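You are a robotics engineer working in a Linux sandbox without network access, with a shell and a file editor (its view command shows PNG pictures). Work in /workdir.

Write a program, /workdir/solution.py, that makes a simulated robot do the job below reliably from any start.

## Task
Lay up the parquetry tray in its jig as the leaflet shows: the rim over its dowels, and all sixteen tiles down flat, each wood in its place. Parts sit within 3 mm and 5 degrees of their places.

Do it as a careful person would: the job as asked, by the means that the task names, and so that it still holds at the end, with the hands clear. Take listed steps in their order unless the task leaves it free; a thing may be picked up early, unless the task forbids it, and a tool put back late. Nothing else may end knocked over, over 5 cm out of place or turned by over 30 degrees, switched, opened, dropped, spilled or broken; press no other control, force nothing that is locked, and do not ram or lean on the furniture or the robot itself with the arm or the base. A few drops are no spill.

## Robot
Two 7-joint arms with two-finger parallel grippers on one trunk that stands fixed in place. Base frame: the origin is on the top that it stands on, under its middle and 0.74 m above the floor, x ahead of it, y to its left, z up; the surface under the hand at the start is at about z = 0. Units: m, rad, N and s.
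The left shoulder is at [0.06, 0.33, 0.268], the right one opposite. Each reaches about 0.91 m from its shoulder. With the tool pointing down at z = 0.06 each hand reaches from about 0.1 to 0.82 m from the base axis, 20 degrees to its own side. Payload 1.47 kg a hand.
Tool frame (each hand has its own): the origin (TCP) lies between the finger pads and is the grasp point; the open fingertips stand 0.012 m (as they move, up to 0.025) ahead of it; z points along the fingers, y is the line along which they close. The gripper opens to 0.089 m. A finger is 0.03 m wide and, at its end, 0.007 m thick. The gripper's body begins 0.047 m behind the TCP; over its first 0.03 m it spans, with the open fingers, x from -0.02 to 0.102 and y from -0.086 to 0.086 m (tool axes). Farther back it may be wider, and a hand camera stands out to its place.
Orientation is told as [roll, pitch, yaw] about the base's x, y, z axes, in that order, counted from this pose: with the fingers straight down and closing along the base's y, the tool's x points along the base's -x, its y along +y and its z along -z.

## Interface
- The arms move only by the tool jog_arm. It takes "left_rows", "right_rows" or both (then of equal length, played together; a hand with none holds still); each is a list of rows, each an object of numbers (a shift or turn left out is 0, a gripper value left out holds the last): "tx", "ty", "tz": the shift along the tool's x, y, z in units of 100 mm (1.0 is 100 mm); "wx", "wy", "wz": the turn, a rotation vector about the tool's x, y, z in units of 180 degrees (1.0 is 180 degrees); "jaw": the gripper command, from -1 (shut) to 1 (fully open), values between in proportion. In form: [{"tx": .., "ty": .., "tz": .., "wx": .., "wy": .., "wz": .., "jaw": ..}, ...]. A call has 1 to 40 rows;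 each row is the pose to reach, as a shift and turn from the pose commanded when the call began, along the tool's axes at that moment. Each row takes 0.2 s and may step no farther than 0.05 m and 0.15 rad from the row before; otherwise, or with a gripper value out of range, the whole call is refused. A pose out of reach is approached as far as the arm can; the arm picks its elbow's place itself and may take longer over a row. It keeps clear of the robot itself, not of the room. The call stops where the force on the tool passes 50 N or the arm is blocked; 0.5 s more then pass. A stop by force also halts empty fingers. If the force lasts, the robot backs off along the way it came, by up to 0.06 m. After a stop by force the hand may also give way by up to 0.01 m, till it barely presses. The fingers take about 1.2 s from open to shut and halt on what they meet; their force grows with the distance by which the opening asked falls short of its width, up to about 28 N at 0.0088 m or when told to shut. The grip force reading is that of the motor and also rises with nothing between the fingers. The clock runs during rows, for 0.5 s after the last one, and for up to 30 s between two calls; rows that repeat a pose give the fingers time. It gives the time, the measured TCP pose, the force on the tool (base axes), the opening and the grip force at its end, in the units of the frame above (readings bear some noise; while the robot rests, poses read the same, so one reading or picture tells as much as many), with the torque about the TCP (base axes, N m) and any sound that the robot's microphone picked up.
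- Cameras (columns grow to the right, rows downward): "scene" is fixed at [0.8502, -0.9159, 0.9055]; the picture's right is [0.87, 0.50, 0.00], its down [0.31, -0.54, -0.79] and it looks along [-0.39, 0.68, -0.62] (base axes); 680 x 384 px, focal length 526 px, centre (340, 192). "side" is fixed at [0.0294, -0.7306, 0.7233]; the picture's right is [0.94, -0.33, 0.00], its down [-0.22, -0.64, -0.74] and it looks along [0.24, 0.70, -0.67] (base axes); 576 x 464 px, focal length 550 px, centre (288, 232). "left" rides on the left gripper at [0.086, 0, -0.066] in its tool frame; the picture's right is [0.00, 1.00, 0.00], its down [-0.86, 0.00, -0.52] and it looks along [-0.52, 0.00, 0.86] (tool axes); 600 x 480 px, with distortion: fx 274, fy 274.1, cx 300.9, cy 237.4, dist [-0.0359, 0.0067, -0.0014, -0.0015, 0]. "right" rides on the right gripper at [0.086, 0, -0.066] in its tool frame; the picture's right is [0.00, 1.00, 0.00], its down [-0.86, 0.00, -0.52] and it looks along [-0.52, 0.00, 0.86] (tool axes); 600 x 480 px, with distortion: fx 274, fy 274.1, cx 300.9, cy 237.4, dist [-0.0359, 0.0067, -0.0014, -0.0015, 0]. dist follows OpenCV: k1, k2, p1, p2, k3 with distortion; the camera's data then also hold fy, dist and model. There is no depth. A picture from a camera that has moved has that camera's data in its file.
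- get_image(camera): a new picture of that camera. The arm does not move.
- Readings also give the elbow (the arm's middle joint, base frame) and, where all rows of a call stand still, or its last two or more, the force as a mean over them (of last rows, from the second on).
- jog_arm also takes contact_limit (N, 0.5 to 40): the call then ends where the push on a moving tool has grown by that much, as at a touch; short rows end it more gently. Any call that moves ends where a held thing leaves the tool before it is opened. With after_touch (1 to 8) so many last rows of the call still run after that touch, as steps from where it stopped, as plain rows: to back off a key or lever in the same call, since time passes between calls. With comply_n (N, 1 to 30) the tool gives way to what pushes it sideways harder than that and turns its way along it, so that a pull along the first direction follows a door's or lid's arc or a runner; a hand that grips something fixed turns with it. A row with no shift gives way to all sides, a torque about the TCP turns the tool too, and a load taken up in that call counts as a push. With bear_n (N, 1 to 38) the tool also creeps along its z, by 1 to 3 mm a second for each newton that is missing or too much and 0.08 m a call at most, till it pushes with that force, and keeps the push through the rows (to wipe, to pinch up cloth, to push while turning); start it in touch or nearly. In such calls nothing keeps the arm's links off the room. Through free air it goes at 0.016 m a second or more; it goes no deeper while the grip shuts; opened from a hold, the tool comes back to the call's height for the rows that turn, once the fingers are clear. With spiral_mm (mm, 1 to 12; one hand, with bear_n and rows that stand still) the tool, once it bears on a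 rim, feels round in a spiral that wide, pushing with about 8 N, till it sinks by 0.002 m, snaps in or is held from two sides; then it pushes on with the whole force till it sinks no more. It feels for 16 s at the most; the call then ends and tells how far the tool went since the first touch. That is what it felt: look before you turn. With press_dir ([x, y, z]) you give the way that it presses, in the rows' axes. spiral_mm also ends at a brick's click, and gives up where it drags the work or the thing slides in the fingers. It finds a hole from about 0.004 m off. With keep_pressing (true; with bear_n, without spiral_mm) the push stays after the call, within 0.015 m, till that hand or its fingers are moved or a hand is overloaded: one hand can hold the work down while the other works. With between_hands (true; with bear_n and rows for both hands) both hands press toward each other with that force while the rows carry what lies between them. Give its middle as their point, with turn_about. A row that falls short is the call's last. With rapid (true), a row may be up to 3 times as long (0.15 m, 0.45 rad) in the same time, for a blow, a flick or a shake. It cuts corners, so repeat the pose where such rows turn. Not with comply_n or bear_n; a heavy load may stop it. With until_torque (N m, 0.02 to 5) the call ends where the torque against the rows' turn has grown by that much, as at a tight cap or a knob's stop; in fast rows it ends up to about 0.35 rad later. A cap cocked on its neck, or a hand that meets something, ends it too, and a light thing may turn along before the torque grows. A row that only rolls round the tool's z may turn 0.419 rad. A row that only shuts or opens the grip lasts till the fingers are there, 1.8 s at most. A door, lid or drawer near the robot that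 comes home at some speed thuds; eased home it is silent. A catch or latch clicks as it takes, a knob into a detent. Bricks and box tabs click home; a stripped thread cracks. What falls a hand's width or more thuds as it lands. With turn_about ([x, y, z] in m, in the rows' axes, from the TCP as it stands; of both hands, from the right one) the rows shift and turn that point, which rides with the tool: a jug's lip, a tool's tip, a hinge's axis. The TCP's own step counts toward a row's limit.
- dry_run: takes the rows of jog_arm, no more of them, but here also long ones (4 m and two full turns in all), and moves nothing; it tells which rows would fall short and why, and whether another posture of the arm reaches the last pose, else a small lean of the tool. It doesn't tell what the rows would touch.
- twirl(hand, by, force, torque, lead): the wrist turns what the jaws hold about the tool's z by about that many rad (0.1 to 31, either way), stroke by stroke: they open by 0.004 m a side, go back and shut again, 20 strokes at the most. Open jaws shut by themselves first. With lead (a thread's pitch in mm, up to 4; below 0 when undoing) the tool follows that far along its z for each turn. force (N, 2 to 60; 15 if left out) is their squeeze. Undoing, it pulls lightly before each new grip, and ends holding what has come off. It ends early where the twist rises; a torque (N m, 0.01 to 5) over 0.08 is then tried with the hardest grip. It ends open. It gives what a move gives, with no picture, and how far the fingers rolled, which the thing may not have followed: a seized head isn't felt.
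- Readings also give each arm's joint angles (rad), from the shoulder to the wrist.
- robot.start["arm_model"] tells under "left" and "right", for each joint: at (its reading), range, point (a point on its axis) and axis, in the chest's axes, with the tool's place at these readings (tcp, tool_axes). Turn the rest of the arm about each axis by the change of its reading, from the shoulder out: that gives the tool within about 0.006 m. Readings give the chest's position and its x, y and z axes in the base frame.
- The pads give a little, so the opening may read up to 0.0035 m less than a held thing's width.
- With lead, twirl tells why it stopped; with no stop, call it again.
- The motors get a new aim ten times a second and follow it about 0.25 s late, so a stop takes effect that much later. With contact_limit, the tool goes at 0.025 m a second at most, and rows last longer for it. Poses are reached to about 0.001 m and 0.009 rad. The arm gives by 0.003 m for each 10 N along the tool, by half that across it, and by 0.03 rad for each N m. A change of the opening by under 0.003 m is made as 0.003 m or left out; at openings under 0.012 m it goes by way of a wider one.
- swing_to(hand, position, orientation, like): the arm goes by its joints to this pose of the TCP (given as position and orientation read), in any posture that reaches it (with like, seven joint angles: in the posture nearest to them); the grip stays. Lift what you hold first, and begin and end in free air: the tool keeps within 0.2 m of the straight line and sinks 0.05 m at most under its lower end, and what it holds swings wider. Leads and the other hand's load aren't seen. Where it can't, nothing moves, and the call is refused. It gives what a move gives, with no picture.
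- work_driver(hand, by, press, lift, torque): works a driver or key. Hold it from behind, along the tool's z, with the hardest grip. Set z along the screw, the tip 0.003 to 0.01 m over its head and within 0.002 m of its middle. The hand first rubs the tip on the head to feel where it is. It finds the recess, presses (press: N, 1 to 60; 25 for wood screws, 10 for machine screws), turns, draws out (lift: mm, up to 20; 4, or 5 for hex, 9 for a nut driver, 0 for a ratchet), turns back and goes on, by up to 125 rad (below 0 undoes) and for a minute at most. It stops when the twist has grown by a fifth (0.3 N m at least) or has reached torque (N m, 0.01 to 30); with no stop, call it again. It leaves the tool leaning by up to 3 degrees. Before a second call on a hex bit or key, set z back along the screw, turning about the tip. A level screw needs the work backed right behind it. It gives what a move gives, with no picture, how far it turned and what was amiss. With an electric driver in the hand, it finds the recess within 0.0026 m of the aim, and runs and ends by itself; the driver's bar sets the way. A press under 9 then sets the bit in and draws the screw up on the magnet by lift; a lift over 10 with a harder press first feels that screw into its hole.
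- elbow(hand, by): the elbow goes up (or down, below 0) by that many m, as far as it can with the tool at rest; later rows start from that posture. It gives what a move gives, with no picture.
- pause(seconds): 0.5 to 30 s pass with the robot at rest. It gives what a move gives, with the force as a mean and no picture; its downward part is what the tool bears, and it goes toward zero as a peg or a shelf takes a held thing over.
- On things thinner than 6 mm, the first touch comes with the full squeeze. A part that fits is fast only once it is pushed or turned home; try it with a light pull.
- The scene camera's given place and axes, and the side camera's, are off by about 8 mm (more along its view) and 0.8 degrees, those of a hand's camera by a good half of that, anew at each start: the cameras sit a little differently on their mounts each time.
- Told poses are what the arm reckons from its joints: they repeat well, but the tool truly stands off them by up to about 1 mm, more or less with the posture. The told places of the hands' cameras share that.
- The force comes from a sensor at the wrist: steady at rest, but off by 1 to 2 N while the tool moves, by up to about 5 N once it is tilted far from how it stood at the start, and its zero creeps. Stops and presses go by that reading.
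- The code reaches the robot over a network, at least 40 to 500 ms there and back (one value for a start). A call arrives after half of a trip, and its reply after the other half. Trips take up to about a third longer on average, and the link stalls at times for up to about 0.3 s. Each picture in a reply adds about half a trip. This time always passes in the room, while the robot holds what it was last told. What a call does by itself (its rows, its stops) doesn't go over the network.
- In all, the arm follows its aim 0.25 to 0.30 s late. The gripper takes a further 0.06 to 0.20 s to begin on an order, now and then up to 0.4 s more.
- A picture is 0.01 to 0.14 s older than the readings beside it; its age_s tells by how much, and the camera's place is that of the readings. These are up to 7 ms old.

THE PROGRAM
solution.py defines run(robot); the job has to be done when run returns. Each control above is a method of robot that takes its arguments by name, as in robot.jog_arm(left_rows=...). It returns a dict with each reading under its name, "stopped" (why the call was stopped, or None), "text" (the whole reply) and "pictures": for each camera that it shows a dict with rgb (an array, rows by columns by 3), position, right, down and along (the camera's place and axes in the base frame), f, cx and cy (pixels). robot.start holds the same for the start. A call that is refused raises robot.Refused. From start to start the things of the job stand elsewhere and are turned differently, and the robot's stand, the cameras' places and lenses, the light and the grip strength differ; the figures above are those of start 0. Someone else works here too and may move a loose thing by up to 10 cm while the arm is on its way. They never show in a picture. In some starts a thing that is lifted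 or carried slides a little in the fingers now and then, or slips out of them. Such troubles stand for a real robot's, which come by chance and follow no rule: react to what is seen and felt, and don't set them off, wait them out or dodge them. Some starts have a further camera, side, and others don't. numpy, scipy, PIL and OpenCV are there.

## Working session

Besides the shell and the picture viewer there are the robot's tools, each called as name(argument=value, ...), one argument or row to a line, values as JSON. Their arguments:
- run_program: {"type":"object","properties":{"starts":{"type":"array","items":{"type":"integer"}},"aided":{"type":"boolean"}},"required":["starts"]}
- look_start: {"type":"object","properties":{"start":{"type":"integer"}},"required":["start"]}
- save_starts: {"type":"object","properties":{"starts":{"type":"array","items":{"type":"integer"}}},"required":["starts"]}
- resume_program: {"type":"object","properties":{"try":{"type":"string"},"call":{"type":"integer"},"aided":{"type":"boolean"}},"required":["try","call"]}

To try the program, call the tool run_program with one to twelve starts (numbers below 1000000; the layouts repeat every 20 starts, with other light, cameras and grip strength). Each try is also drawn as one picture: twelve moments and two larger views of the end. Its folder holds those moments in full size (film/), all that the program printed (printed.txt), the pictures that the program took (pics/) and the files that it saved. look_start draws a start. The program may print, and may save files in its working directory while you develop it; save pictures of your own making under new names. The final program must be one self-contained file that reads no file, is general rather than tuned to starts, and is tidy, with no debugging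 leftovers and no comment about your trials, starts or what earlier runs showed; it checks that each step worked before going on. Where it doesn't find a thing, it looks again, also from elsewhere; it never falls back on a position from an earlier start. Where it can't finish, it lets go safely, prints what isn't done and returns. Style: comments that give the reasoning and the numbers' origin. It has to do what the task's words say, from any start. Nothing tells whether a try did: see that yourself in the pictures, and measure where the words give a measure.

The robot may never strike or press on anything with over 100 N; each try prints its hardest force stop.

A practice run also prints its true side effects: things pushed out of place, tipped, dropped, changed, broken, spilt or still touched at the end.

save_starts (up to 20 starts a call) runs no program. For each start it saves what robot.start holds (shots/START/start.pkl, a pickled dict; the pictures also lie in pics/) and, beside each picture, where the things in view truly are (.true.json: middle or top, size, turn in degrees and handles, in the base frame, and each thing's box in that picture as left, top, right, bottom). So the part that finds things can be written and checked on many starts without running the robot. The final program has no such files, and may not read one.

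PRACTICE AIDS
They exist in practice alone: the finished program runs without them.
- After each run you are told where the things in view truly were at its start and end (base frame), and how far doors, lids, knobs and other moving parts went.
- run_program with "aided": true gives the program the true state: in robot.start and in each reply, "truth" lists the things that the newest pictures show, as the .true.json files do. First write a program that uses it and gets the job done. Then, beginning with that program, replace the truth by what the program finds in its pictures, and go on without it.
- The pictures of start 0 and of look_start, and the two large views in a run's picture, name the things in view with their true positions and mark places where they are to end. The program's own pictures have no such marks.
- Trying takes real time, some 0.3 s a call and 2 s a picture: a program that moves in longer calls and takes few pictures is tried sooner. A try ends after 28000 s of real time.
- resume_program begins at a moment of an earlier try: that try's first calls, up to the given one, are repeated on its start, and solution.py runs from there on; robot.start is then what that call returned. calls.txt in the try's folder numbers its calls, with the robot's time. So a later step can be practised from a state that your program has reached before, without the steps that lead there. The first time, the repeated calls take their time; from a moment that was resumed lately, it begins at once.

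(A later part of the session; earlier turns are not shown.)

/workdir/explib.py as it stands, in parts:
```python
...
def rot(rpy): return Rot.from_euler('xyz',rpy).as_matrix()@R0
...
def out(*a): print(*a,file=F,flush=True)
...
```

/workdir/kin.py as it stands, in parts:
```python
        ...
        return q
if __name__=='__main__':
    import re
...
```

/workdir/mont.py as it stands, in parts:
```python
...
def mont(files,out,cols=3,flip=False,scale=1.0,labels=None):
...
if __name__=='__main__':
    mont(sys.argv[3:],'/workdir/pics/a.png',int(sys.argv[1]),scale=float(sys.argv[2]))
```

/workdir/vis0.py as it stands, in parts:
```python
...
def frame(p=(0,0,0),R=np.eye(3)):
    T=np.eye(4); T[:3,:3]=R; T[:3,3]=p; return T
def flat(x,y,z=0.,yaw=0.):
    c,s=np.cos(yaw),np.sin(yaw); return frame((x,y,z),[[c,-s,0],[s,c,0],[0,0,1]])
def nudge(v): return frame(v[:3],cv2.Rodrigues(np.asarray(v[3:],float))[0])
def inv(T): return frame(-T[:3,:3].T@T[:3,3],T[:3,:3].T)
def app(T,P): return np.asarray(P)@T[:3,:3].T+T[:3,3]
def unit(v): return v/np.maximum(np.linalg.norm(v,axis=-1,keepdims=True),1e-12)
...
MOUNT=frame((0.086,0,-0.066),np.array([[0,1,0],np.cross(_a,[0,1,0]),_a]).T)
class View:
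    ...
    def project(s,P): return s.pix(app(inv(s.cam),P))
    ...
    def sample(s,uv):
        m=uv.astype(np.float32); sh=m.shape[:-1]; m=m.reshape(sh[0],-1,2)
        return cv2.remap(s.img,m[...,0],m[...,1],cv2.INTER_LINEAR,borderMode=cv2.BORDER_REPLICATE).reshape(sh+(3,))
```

```bash
cd /workdir; cat > vis1.py <<'E'
from vis0 import *
import json,pickle
UP=np.array([0,0,1.])
def inset(poly,d):
    poly=np.asarray(poly,float); t=unit(np.roll(poly,-1,0)-poly); n=np.c_[t[:,1],-t[:,0]]; m=np.roll(n,1,0)
    return poly-d*(n+m)/(1+(n*m).sum(1))[:,None]
def ngon(c,r,n=16):
    a=np.arange(n)*2*np.pi/n; return np.asarray(c)+r*np.c_[np.cos(a),np.sin(a)]
class Prism:
    def __init__(s,poly,z0,z1,r=0.0005,skip=(),crease=True):
        poly=np.asarray(poly,float)
        if cv2.contourArea(poly.astype(np.float32),True)<0: poly=poly[::-1]
        s.poly=poly; s.z0=z0; s.z1=z1; s.r=r
        t=unit(np.roll(poly,-1,0)-poly); n=np.c_[t[:,1],-t[:,0],np.zeros(len(t))]
        s.N=np.vstack([n,UP,-UP]); s.D=np.r_[(n[:,:2]*poly).sum(1),z1,-z0]
        c=inset(poly,r); top=np.c_[c,np.full(len(c),z1-r)]; bot=np.c_[c,np.full(len(c),z0+r)]
        E=[]
        for i in range(len(c)):
            j=(i+1)%len(c)
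            if i in skip: continue
            E.append((top[i],top[j],n[i],UP,crease)); E.append((bot[i],bot[j],n[i],-UP,False)); 
            if j not in skip: E.append((bot[j],top[j],n[i],n[j],False))
        s.A,s.B,s.n1,s.n2,s.crease=[np.array(x) for x in zip(*E)]
    def hides(s,o,P,grow=0.001,sink=0.0007):
        D=s.D+np.r_[np.full(len(s.D)-2,grow),-sink,0]
        den=(P-o)@s.N.T; num=D-s.N@o
        with np.errstate(all='ignore'): t=num/den
        t0=np.where(den<0,t,0).max(1); t1=np.where(den>=0,t,1).min(1)
        return t0<np.minimum(t1,1)
    def pick(s,o,f,step):
        """edge index and fraction of visible samples"""
        v=o-s.A; f1=(unit(v)*s.n1).sum(1); f2=(unit(v)*s.n2).sum(1)
        sil=(f1>0)!=(f2>0); use=sil|(s.crease&(f1>0.1)&(f2>0.1))
        ang=np.linalg.norm(unit(s.A-o)-unit(s.B-o),axis=1)*f
        idx=[];fr=[]
        for e in np.nonzero(use)[0]:
            if len(s.poly)>8: n=max(1,int(ang[e]/step)); u=(np.arange(n)+.5)/n
            else:
                if ang[e]<8: continue
                n=max(1,int((ang[e]-5)/step)); m=2.5/ang[e]; u=m+(1-2*m)*(np.arange(n)+.5)/n
            idx+=[e]*n; fr+=list(u)
        idx=np.array(idx,int); return idx,np.array(fr),sil[idx]
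    def points(s,o,idx,fr,sil):
        A,B=s.A[idx],s.B[idx]; t=unit(B-A); X=A+(B-A)*fr[:,None]
        mid=unit(s.n1[idx]+s.n2[idx]); m=unit(np.cross(t,X-o)); m*=np.sign((m*mid).sum(1))[:,None]
        return X+s.r*np.where(sil[:,None],m,mid),t
class Ring:
    def __init__(s,c,r,z): s.c=np.asarray(c); s.r=r; s.z=z
    def hides(s,o,P,**k): return np.zeros(len(P),bool)
    def pick(s,o,f,step): return np.zeros(16,int),np.arange(16)*np.pi/8,np.ones(16,bool)
    def points(s,o,idx,fr,sil):
        return np.c_[s.c+s.r*np.c_[np.cos(fr),np.sin(fr)],np.full(len(fr),s.z)],np.c_[-np.sin(fr),np.cos(fr),0*fr]
def find_edges(v,P,t,w):
    uv=v.project(P); tt=unit(v.project(P+1e-4*t)-uv); n=np.c_[-tt[:,1],tt[:,0]]
    d=np.arange(-w-1,w+1.01,0.5)
    prof=sum(v.sample(uv[:,None]+d[None,:,None]*n[:,None]+k*tt[:,None]) for k in(-1,0,1))/3
    g=np.linalg.norm(prof[:,2:]-prof[:,:-2],axis=2); d=d[1:-1]
    pk=(g[:,1:-1]>=g[:,2:])&(g[:,1:-1]>g[:,:-2])
    sc=np.where(pk,np.sqrt(g[:,1:-1])*np.exp(-0.5*(d[1:-1]/w)**2),0); i=sc.argmax(1)+1; r=np.arange(len(i))
    a,b,c=g[r,i-1],g[r,i],g[r,i+1]; off=d[i]+0.25*(a-c)/np.minimum(a-2*b+c,-1e-6)
    return uv+off[:,None]*n,n,np.where(sc.max(1)>0,b,0)
def tipz(g): return np.interp(g,[0,0.0224,0.0445,0.0581,0.075,0.0887],[0.0242,0.0252,0.0236,0.0214,0.0170,0.012])
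def fingers(g):
    z=tipz(g); out=[]
    for sg in(1,-1):
        for y1,za,zb in((0.0075,0.024,0),(0.016,0.05,0.016),(0.05,0.09,0.04)):
            out.append(Prism([(-.016,sg*g/2),(.016,sg*g/2),(.016,sg*(g/2+y1)),(-.016,sg*(g/2+y1))],z-za,z-zb))
    return out
def loadlog(f):
    V=[]
    for e in pickle.load(open(f,'rb')):
        if 'dist' not in e['pic']: continue
        v=View(e['pic']); v.gap=e['rep'][e['hand']+'_finger_gap']; v.hand=e['hand']; v.e=e; V.append(v)
    return V
def loadpng(f,gap=0.0887):
    c=json.load(open(f+'.json')); c['rgb']=cv2.imread(f+'.png')[...,::-1].copy(); v=View(c); v.gap=gap; v.hand=f.split('_')[-1]; v.e=None; return v
E
cat > dims.py <<'E'
from vis1 import *
from scipy.optimize import least_squares
from kin import rot
import sys
np.set_printoptions(precision=2,suppress=True,linewidth=200)
S=np.sqrt(3)/2
D0=dict(bx=125,by=172,bz=9,hx=104.6,hy=145.8,hz=19,dx=95.6,dy=50,ex=47.8,ey=107.8,dr=4,dz=43,dc=1.2,ts=49.7,tr=0.8,tz=14,rl=170,rw=18,rz=26,rh=50,ro=0,hr=4.5,rr=0.5,el=120,eh=60,ew=18)
def shapes(D):
    d={k:v/1000 for k,v in D.items()}; g=d.get
    bx,by,hx,hy=g('bx'),g('by'),g('hx'),g('hy'); k=hy-hx/np.sqrt(3)
    jig=[Prism([(-bx,-by),(bx,-by),(bx,by),(-bx,by)],0,g('bz'),g('rr')),Prism([(0,-hy),(hx,-k),(hx,k),(0,hy),(-hx,k),(-hx,-k)],g('bz'),g('hz'),g('rr'))]
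    for x,y in((g('dx'),g('dy')),(g('ex'),g('ey'))):
        for a in(1,-1):
            for b in(1,-1):
                p=Prism(ngon((a*x,b*y),g('dr')/np.cos(np.pi/32)),g('hz'),g('dz'),g('dc'),crease=False)
                m=(p.A[:,2]<0.03); p.A[m,2]-=g('dc')*.4; m=(p.B[:,2]<0.03); p.B[m,2]-=g('dc')*.4
                jig.append(p)
    s=g('ts'); tile=[Prism([(s*S,0),(0,s/2),(-s*S,0),(0,-s/2)],0,g('tz'),g('tr'))]
    l,w=g('rl')/2,g('rw')/2; i=l-2*w/np.sqrt(3)
    rail=[Prism([(-l,-w),(l,-w),(i,w),(-i,w)],0,g('rz'),g('rr'))]+[Ring((a*g('rh'),g('ro')),g('hr'),g('rz')) for a in(1,-1)]
    L,w=g('el'),g('ew'); end=[]
    for a in(1,-1):
        t=np.array([-.5,a*S]); n=np.array([-S,-a*.5]); P=[0*t,L*t,(L-w/np.sqrt(3))*t+w*n,w/np.sqrt(3)*t+w*n]
        end.append(Prism(P,0,g('rz'),g('rr'),skip=(3,))); end.append(Ring(g('eh')*t+w/2*n,g('hr'),g('rz')))
    return dict(jig=jig,tile=tile,rail=rail,end=end)
class Fit:
    def __init__(s,V,objs,free):
        s.V=V; s.objs=objs; s.free=free; s.hands=sorted(set(v.hand for v in V))
        s.x=np.zeros(7*len(s.hands)+3*len(objs)+len(free)+6*len(V)); s.f0=V[0].f.copy()
    def unpack(s,x):
        k=0; H={}
        for h in s.hands: H[h]=x[k:k+7]; k+=7
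        O=[flat(o[1]+x[k+3*i]/1e3,o[2]+x[k+3*i+1]/1e3,0,o[3]+x[k+3*i+2]/1e3) for i,o in enumerate(s.objs)]; k+=3*len(O)
        D=dict(D0)
        for n in s.free: D[n]+=x[k]; k+=1
        E=x[k:].reshape(-1,6)
        return H,O,D,E
    def setcam(s,v,H,e):
        T=v.told@inv(MOUNT); T=frame(T[:3,3]+e[:3]/1e3,nudge(e/1e3)[:3,:3]@T[:3,:3])
        v.cam=T@MOUNT@nudge(H[v.hand][:6]/1e3); v.tool=T; v.f=s.f0*(1+H[v.hand][6]/1e3)
    def measure(s,w):
        H,O,D,E=s.unpack(s.x); SH=shapes(D); s.M=[]
        for vi,(v,e) in enumerate(zip(s.V,E)):
            s.setcam(v,H,e); o=v.cam[:3,3]; fg=fingers(v.gap)
            for oi,(ob,T) in enumerate(zip(s.objs,O)):
                for pi,p in enumerate(SH[ob[0]]):
                    ol=app(inv(T),o); idx,fr,sil=p.pick(ol,274,5)
                    if not len(idx): continue
                    X,t=p.points(ol,idx,fr,sil); P=app(T,X); uv=v.project(P)
                    ok=(app(inv(v.cam),P)[:,2]>0.04)&(uv>5).all(1)&(uv<[595,410]).all(1)&(np.linalg.norm(P-o,axis=1)<(0.45 if ob[0]=='jig' else 0.3))
                    if ob[0]=='jig' and pi==1: ok&=X[:,2]>0.015
                    if not ok.any(): continue
                    for q in fg: ok&=~q.hides(app(inv(v.tool),o),app(inv(v.tool),P),0.002,-0.002)
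                    for oj,(o2,T2) in enumerate(zip(s.objs,O)):
                        for pj,q in enumerate(SH[o2[0]]):
                            if (oj,pj)!=(oi,pi) and not(oj==oi and isinstance(p,Ring)): ok&=~q.hides(app(inv(T2),o),app(inv(T2),P),0.001,0.002)
                    if not ok.any(): continue
                    m,n,g=find_edges(v,P[ok],t[ok]@T[:3,:3].T,w); k=g>4
                    wt=np.where(sil[ok],1,0.5)*np.minimum(1,g/15)
                    s.M.append((vi,oi,pi,idx[ok][k],fr[ok][k],sil[ok][k],m[k],n[k],wt[k]))
    def res(s,x,only=None):
        H,O,D,E=s.unpack(x)
        key=tuple(D.values())
        if getattr(s,'key',None)!=key: s.SH=shapes(D); s.key=key
        for v,e in zip(s.V,E): s.setcam(v,H,e)
        r=[]
        for j,(vi,oi,pi,idx,fr,sil,m,n,wt) in enumerate(s.M):
            if only and not only(vi,oi): r.append(s.last[j]); continue
            v=s.V[vi]; X,_=s.SH[s.objs[oi][0]][pi].points(app(inv(O[oi]),v.cam[:3,3]),idx,fr,sil)
            r.append(((v.project(app(O[oi],X))-m)*n).sum(1))
        if only is None: s.last=r
        return np.concatenate(r)
    def step(s,c,sig=(0.5,1.5),fs=10):
        r=s.res(s.x); J=np.zeros((len(r),len(s.x))); nh=7*len(s.hands); no=nh+3*len(s.objs); nd=no+len(s.free)
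        for i in range(len(s.x)):
            x=s.x.copy(); x[i]+=0.01
            only=(lambda v,o:o==(i-nh)//3) if nh<=i<no else (lambda v,o:v==(i-nd)//6) if i>=nd else (lambda v,o:True)
            J[:,i]=(s.res(x,only)-r)/0.01
        wt=np.concatenate([m[-1] for m in s.M])
        P=np.r_[np.tile([10,10,10,15,15,15,fs],len(s.hands)),np.tile([30,30,100],len(s.objs)),np.full(len(s.free),5.),np.tile([sig[0]]*3+[sig[1]]*3,len(s.V))]**-2.
        d=np.zeros(len(s.x))
        for _ in range(6):
            rr=r+J@d; W=wt/(1+(rr/c)**2)**2/0.7**2
            d=-np.linalg.solve(J.T@(W[:,None]*J)+np.diag(P),J.T@(W*r)+P*s.x)
        s.x+=d; r=s.res(s.x); print('n',len(r),'med',np.median(abs(r)).round(3),'inl',(abs(r)<1).mean().round(3))
    def draw(s,vi,sc=2):
        v=s.V[vi]; im=cv2.resize(v.rgb[...,::-1],None,fx=sc,fy=sc,interpolation=cv2.INTER_CUBIC)
        for m,r in zip(s.M,s.last):
            if m[0]==vi:
                for p,rr in zip(m[6]+m[7]*r[:,None],r): cv2.circle(im,tuple(np.round(((p+.5)*sc-.5)*16).astype(int)),16,(0,255,0) if abs(rr)<.7 else (0,0,255),-1,cv2.LINE_AA,4)
        return im
    def report(s):
        H,O,D,E=s.unpack(s.x); print(H); print({k:round(D[k],2) for k in s.free}); print(E)
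        for o,T in zip(s.objs,O): print(o[0],(T[:2,3]*1e3),np.degrees(np.arctan2(T[1,0],T[0,0])).round(2),end=' | ')
if __name__=='__main__':
    V=[v for v in loadlog('runs/004_start4/log.pkl') if v.hand=='right' and v.e['tag']=='cal']
    V+=[loadpng('runs/003_start4/pics/%s_right'%n,g) for n,g in(('016',.0887),('018',.0887),('020',.0887),('023',.0445),('006',.0887),('009',.0887))]
    objs=[('jig',0.31,0,0)]
    F=Fit(V,objs,['bx','by'])
    for w,c in((14,8),(12,6),(8,4),(5,2)): F.measure(w); F.step(c,fs=0.1)
    F.report(); H,O,D,E=F.unpack(F.x); D0.update(D)
    T=json.load(open('shots/4/pics/000_scene.true.json'))['things']
    objs+=[({'rim rail':'rail'}.get(t['name'],'tile'),t['centre'][0],t['centre'][1],np.radians(t['yaw'])) for t in T if t['name']!='rim end']
    G=Fit(V,objs,[k for k in D0 if k not in('tz','rz','el','eh','ew')]); G.x[:10]=F.x[:10]
    for w,c in((7,3),(6,3),(4,2),(3,1),(2,1),(2,.7)): G.measure(w); G.step(c)
    G.report()
    from mont import mont
    mont([G.draw(i,1.5) for i in(0,5,8,9)],'pics/a.png',2)
E
time python3 dims.py
```

```text
n 3300 med 0.961 inl 0.511
n 3381 med 0.387 inl 0.744
n 3366 med 0.264 inl 0.845
n 3351 med 0.231 inl 0.883
{'right': array([ 1.89,  1.49,  9.11, -3.66,  2.63,  1.25,  0.02])}
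{'bx': np.float64(123.79), 'by': np.float64(168.36)}
[[ 0.1   0.1  -0.73  0.79  1.77 -0.02]
 [ 0.19 -0.13 -0.43 -0.29  0.86  0.09]
 [ 0.05 -0.21 -0.14  0.06  1.54 -0.55]
 [-0.22  0.31  0.05 -0.99  2.27  0.27]
 [-0.05 -0.05  0.08  0.17  2.29  0.11]
 [ 0.39 -0.08  0.78  0.58  2.73 -0.04]
 [-0.52 -0.08 -0.47  1.22  1.34  0.61]
 [ 0.33  0.05 -0.45  0.47 -0.58 -0.48]
 [-0.06  0.07  0.42  0.61  0.15  0.73]
 [-0.2   0.01  0.57  0.5   4.21 -0.74]
 [ 0.    0.    0.    0.    0.    0.  ]
 [ 0.    0.    0.    0.    0.    0.  ]]
jig [311.25  -0.55] 0.09 | Traceback (most recent call last):
  File "/workdir/dims.py", line 105, in <module>
    for w,c in((7,3),(6,3),(4,2),(3,1),(2,1),(2,.7)): G.measure(w); G.step(c)
                                                      ~~~~~~~~~^^^
  File "/workdir/dims.py", line 56, in measure
    if (oj,pj)!=(oi,pi) and not(oj==oi and isinstance(p,Ring)): ok&=~q.hides(app(inv(T2),o),app(inv(T2),P),0.001,0.002)
                                                                     ~~~~~~~^^^^^^^^^^^^^^^^^^^^^^^^^^^^^^^^^^^^^^^^^^^
TypeError: Ring.hides() takes 3 positional arguments but 5 were given

real	0m2.346s
user	0m2.692s
sys	0m0.179s
```

View /workdir/pics/a.png

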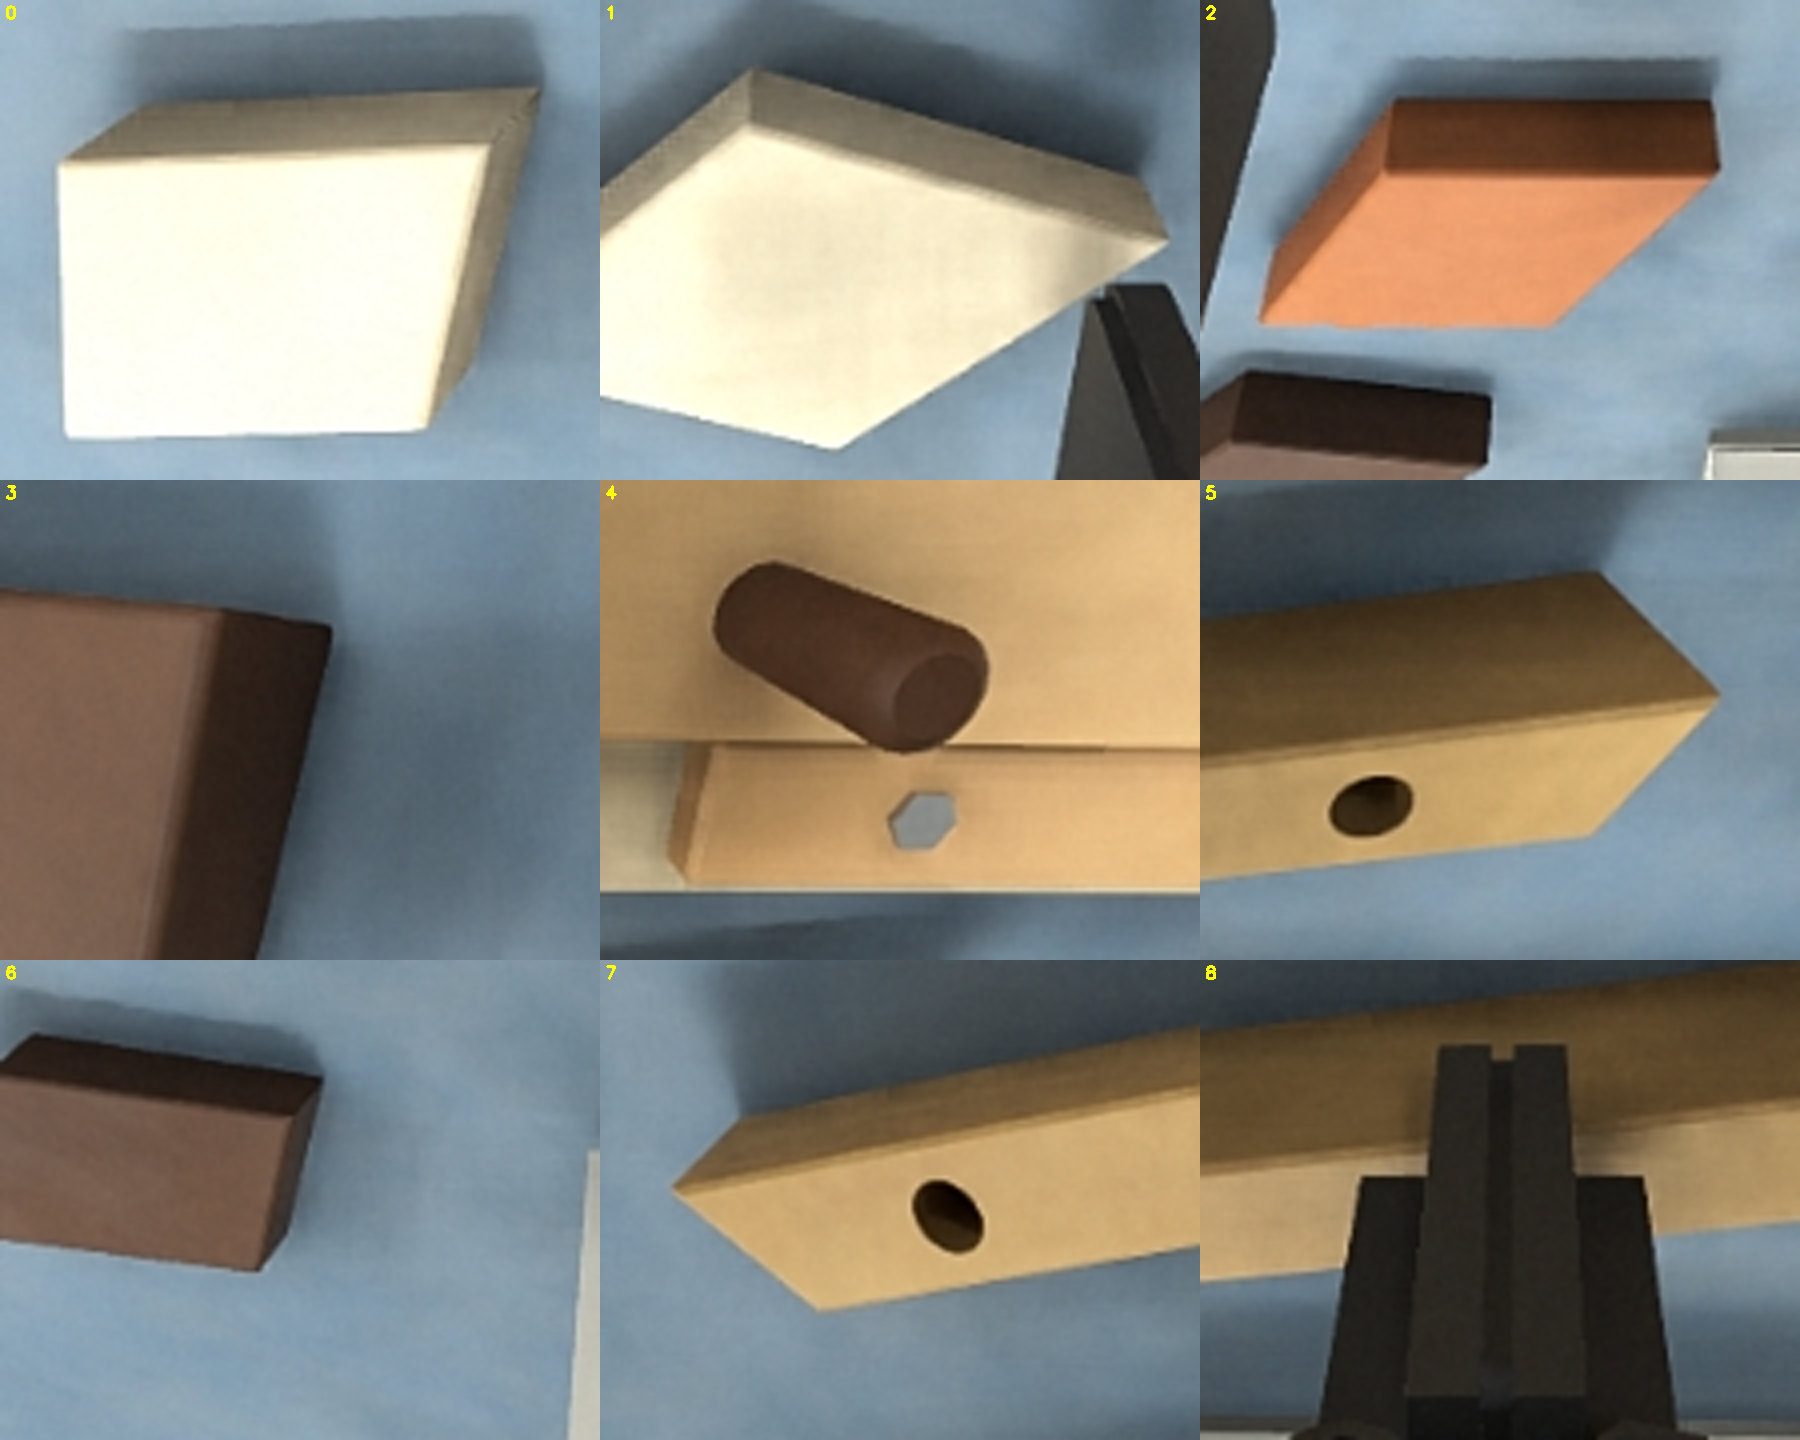

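```bash
cd /workdir; sed -i 's/def hides(s,o,P,\*\*k)/def hides(s,o,P,*a)/' vis1.py; sed -i 's/{k:round(D\[k\],2) for k in s.free}/{k:round(float(D[k]),2) for k in s.free}/' dims.py; time python3 dims.py | tail -24
```

```text
 [-0.2   0.01  0.57  0.5   4.21 -0.74]
 [ 0.    0.    0.    0.    0.    0.  ]
 [ 0.    0.    0.    0.    0.    0.  ]]
jig [311.25  -0.55] 0.09 | n 3929 med 0.17 inl 0.927
n 3937 med 0.157 inl 0.932
n 3941 med 0.142 inl 0.948
n 3919 med 0.13 inl 0.961
n 3900 med 0.13 inl 0.975
n 3899 med 0.126 inl 0.973
{'right': array([ 2.  ,  2.38,  7.82, -1.5 ,  2.06,  1.89, -2.2 ])}
{'bx': 124.88, 'by': 169.88, 'bz': 9.22, 'hx': 106.16, 'hy': 147.35, 'hz': 19.01, 'dx': 95.82, 'dy': 50.0, 'ex': 47.75, 'ey': 108.11, 'dr': 3.94, 'dz': 44.02, 'dc': 0.81, 'ts': 49.73, 'tr': 1.65, 'rl': 170.52, 'rw': 17.91, 'rh': 50.03, 'ro': 0.1, 'hr': 4.37, 'rr': 1.0}
[[-0.04  0.13 -0.24  1.23  1.51 -0.02]
 [ 0.   -0.2  -0.16  0.48  0.95  0.49]
 [ 0.06 -0.16  0.16 -0.07  1.57 -0.21]
 [-0.17  0.19  0.1  -0.25  2.78 -0.13]
 [-0.08 -0.06  0.19  0.27  2.16  0.25]
 [ 0.32 -0.02  0.39  0.52  2.95  0.03]
 [-0.06 -0.11 -0.24  1.4   0.73  0.68]
 [-0.27  0.18 -0.1   0.68  1.02 -0.31]
 [ 0.11  0.04  0.06  0.81  1.28  0.23]
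 [-0.09 -0.1  -0.1   0.49  0.41 -0.48]
 [ 0.19 -0.01  0.13 -0.42  1.02 -0.49]
 [ 0.04  0.13  0.01  0.42  0.44 -0.28]]
jig [311.31  -0.52] 0.05 | rail [488.5  107.11] -111.37 | rail [478.29 -94.77] -81.49 | tile [465.23 241.59] -121.0 | tile [ 382.8  -229.62] -79.11 | tile [386. 334.] -120.0 | tile [ 185.88 -231.89] -68.29 | tile [307. 242.] -120.0 | tile [ 386. -334.] -57.0 | tile [127. 207.] -111.0 | tile [474. 366.] -153.0 | tile [166. 339.] -134.0 | tile [ 307. -339.] -65.0 | tile [ 552.72 -283.39] -71.28 | tile [387.28 238.72] -119.17 | 
real	0m7.519s
user	0m8.675s
sys	0m0.148s
```

View /workdir/pics/a.png

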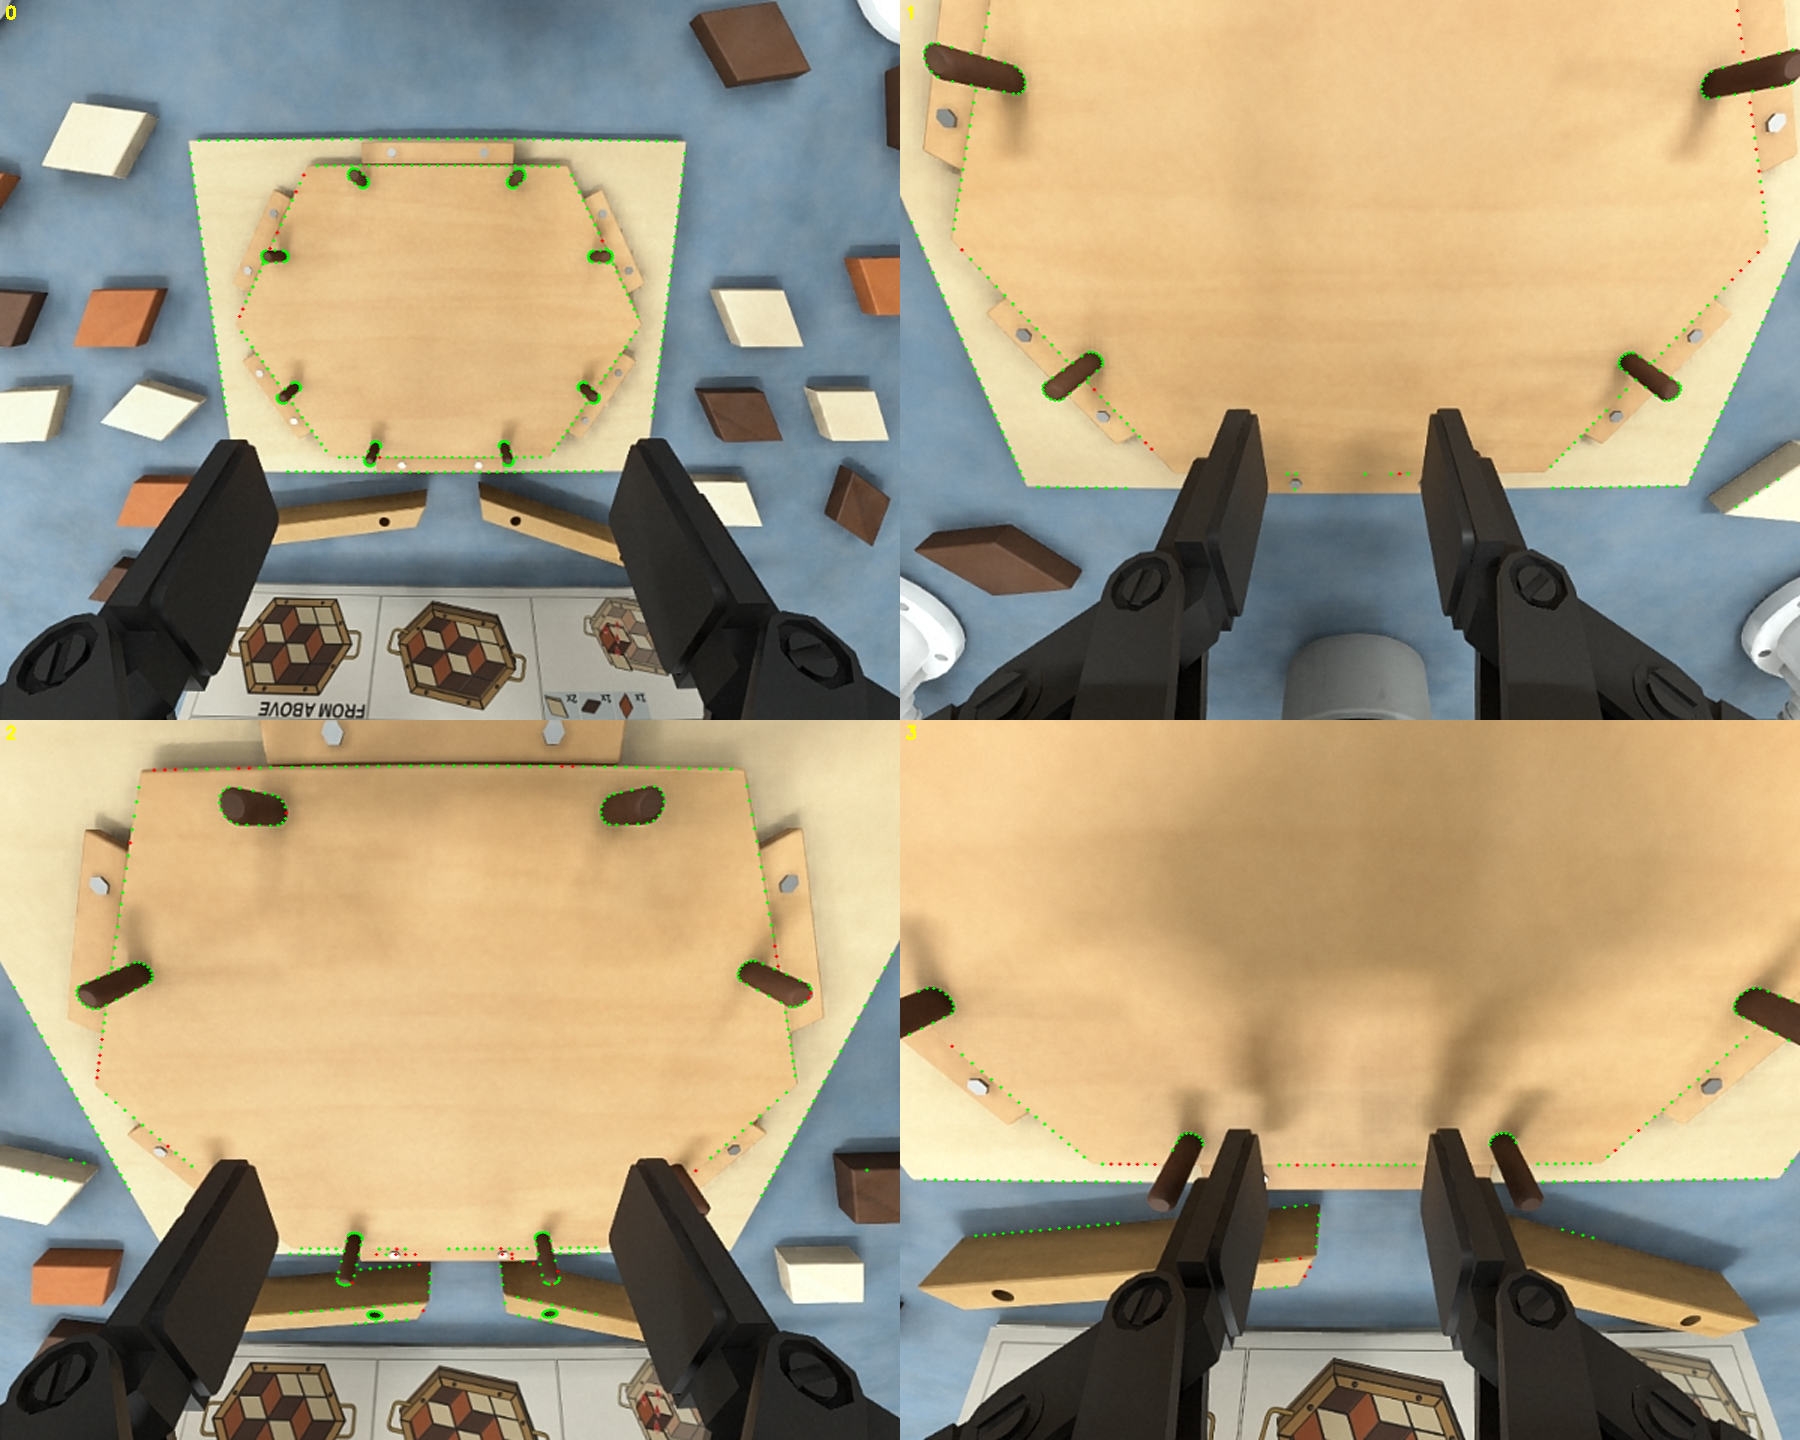

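```bash
cd /workdir; cat > t1.py <<'E'
from dims import *
import dims
H=np.array([2,2.38,7.82,-1.5,2.06,1.89])/1e3
def V_(n):
    v=loadpng('runs/003_start4/pics/%s_right'%n); v.cam=v.told@nudge(H); return v
a,b=V_('011'),V_('013')
un=lambda x,y,ox,oy:[599-((x-ox+.5)/1.5-.5),479-((y-oy+.5)/1.5-.5)]
def tri(L):
    A=0;B=0
    for v,uv in L:
        d=unit(v.ray([uv])[0]); M=np.eye(3)-np.outer(d,d); A=A+M; B=B+M@v.cam[:3,3]
    return np.linalg.solve(A,B)
np.set_printoptions(precision=4)
print('BL',tri([(a,un(302,1285,0,720)),(b,un(976,1303,900,720))]))
print('BL0',b.on([un(976,1303,900,720),un(1697,1314,900,720)],0.002))
print('TL',tri([(a,un(307,745,0,720)),(b,un(978,793,900,720))]))
print('grid',tri([(a,un(566,800,0,720)),(b,un(1215,843,900,720))]))
# readings against told camera places
D0.update(bx=125,by=170,hx=106.2,hy=147.4,dx=95.85,ex=47.8,ey=108.15,dz=44,dc=1,rr=1)
for st,j in((4,(0.31,0)),(6,(0.31,0))):
  for mode in('cam','read'):
    V=[v for v in loadlog(f'runs/004_start{st}/log.pkl') if v.e['tag']=='cal' and (v.hand=='right' or v.e['cmd'][0][2]>0.17)]
    if mode=='read':
        for v in V: v.told=frame(v.e['rep'][v.hand+'_position'],rot(v.e['rep'][v.hand+'_orientation']))@MOUNT
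    F=Fit(V,[('jig',*j,0)],[])
    for w,c in((14,8),(12,6),(8,4),(5,2),(3,1),(2,1)):
        F.measure(w)
        import io,contextlib
        with contextlib.redirect_stdout(io.StringIO()) as o: F.step(c,fs=0.1 if w>4 else 10)
    H_,O,D,E=F.unpack(F.x); np.set_printoptions(precision=2)
    print(st,mode,o.getvalue().strip(),H_,O[0][:2,3]*1e3,'rms',np.sqrt((E**2).mean(0)))
E
python3 t1.py
```

```text
BL [0.5598 0.2231 0.0052]
BL0 [[ 0.5614  0.2259  0.002 ]
 [ 0.5548 -0.1998  0.002 ]]
TL [0.7087 0.2204 0.2669]
grid [0.6892 0.0773 0.2378]
4 cam n 3790 med 0.155 inl 0.974 {'left': array([-1.13,  1.6 , 11.07,  7.74, -3.05, -4.08,  4.81]), 'right': array([ 2.02,  2.09,  7.39, -2.81,  1.85,  0.77, -0.86])} [311.5   -0.28] rms [0.24 0.24 0.23 1.1  1.49 0.3 ]
4 read n 3796 med 0.153 inl 0.974 {'left': array([-0.88,  1.  , 10.43,  7.72, -1.84, -3.09,  5.8 ]), 'right': array([ 2.1 ,  1.93,  7.43, -1.65,  2.54,  2.29, -0.51])} [309.68  -0.02] rms [0.15 0.14 0.16 0.87 0.56 0.85]
6 cam n 3700 med 0.199 inl 0.97 {'left': array([-2.19, -1.45,  6.28, -3.72, -0.47, -0.15, -1.31]), 'right': array([ 1.39, -0.08,  1.24, -2.99, 10.85,  7.2 ,  2.76])} [309.05  -0.14] rms [0.26 0.23 0.12 1.   0.95 0.3 ]
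6 read n 3702 med 0.199 inl 0.971 {'left': array([-2.47, -1.75,  6.07, -4.02, -1.21,  1.37, -1.6 ]), 'right': array([ 1.51, -0.63,  1.06, -2.59, 10.82,  8.85,  2.87])} [310.01  -0.05] rms [0.11 0.17 0.17 0.77 0.41 0.67]
```

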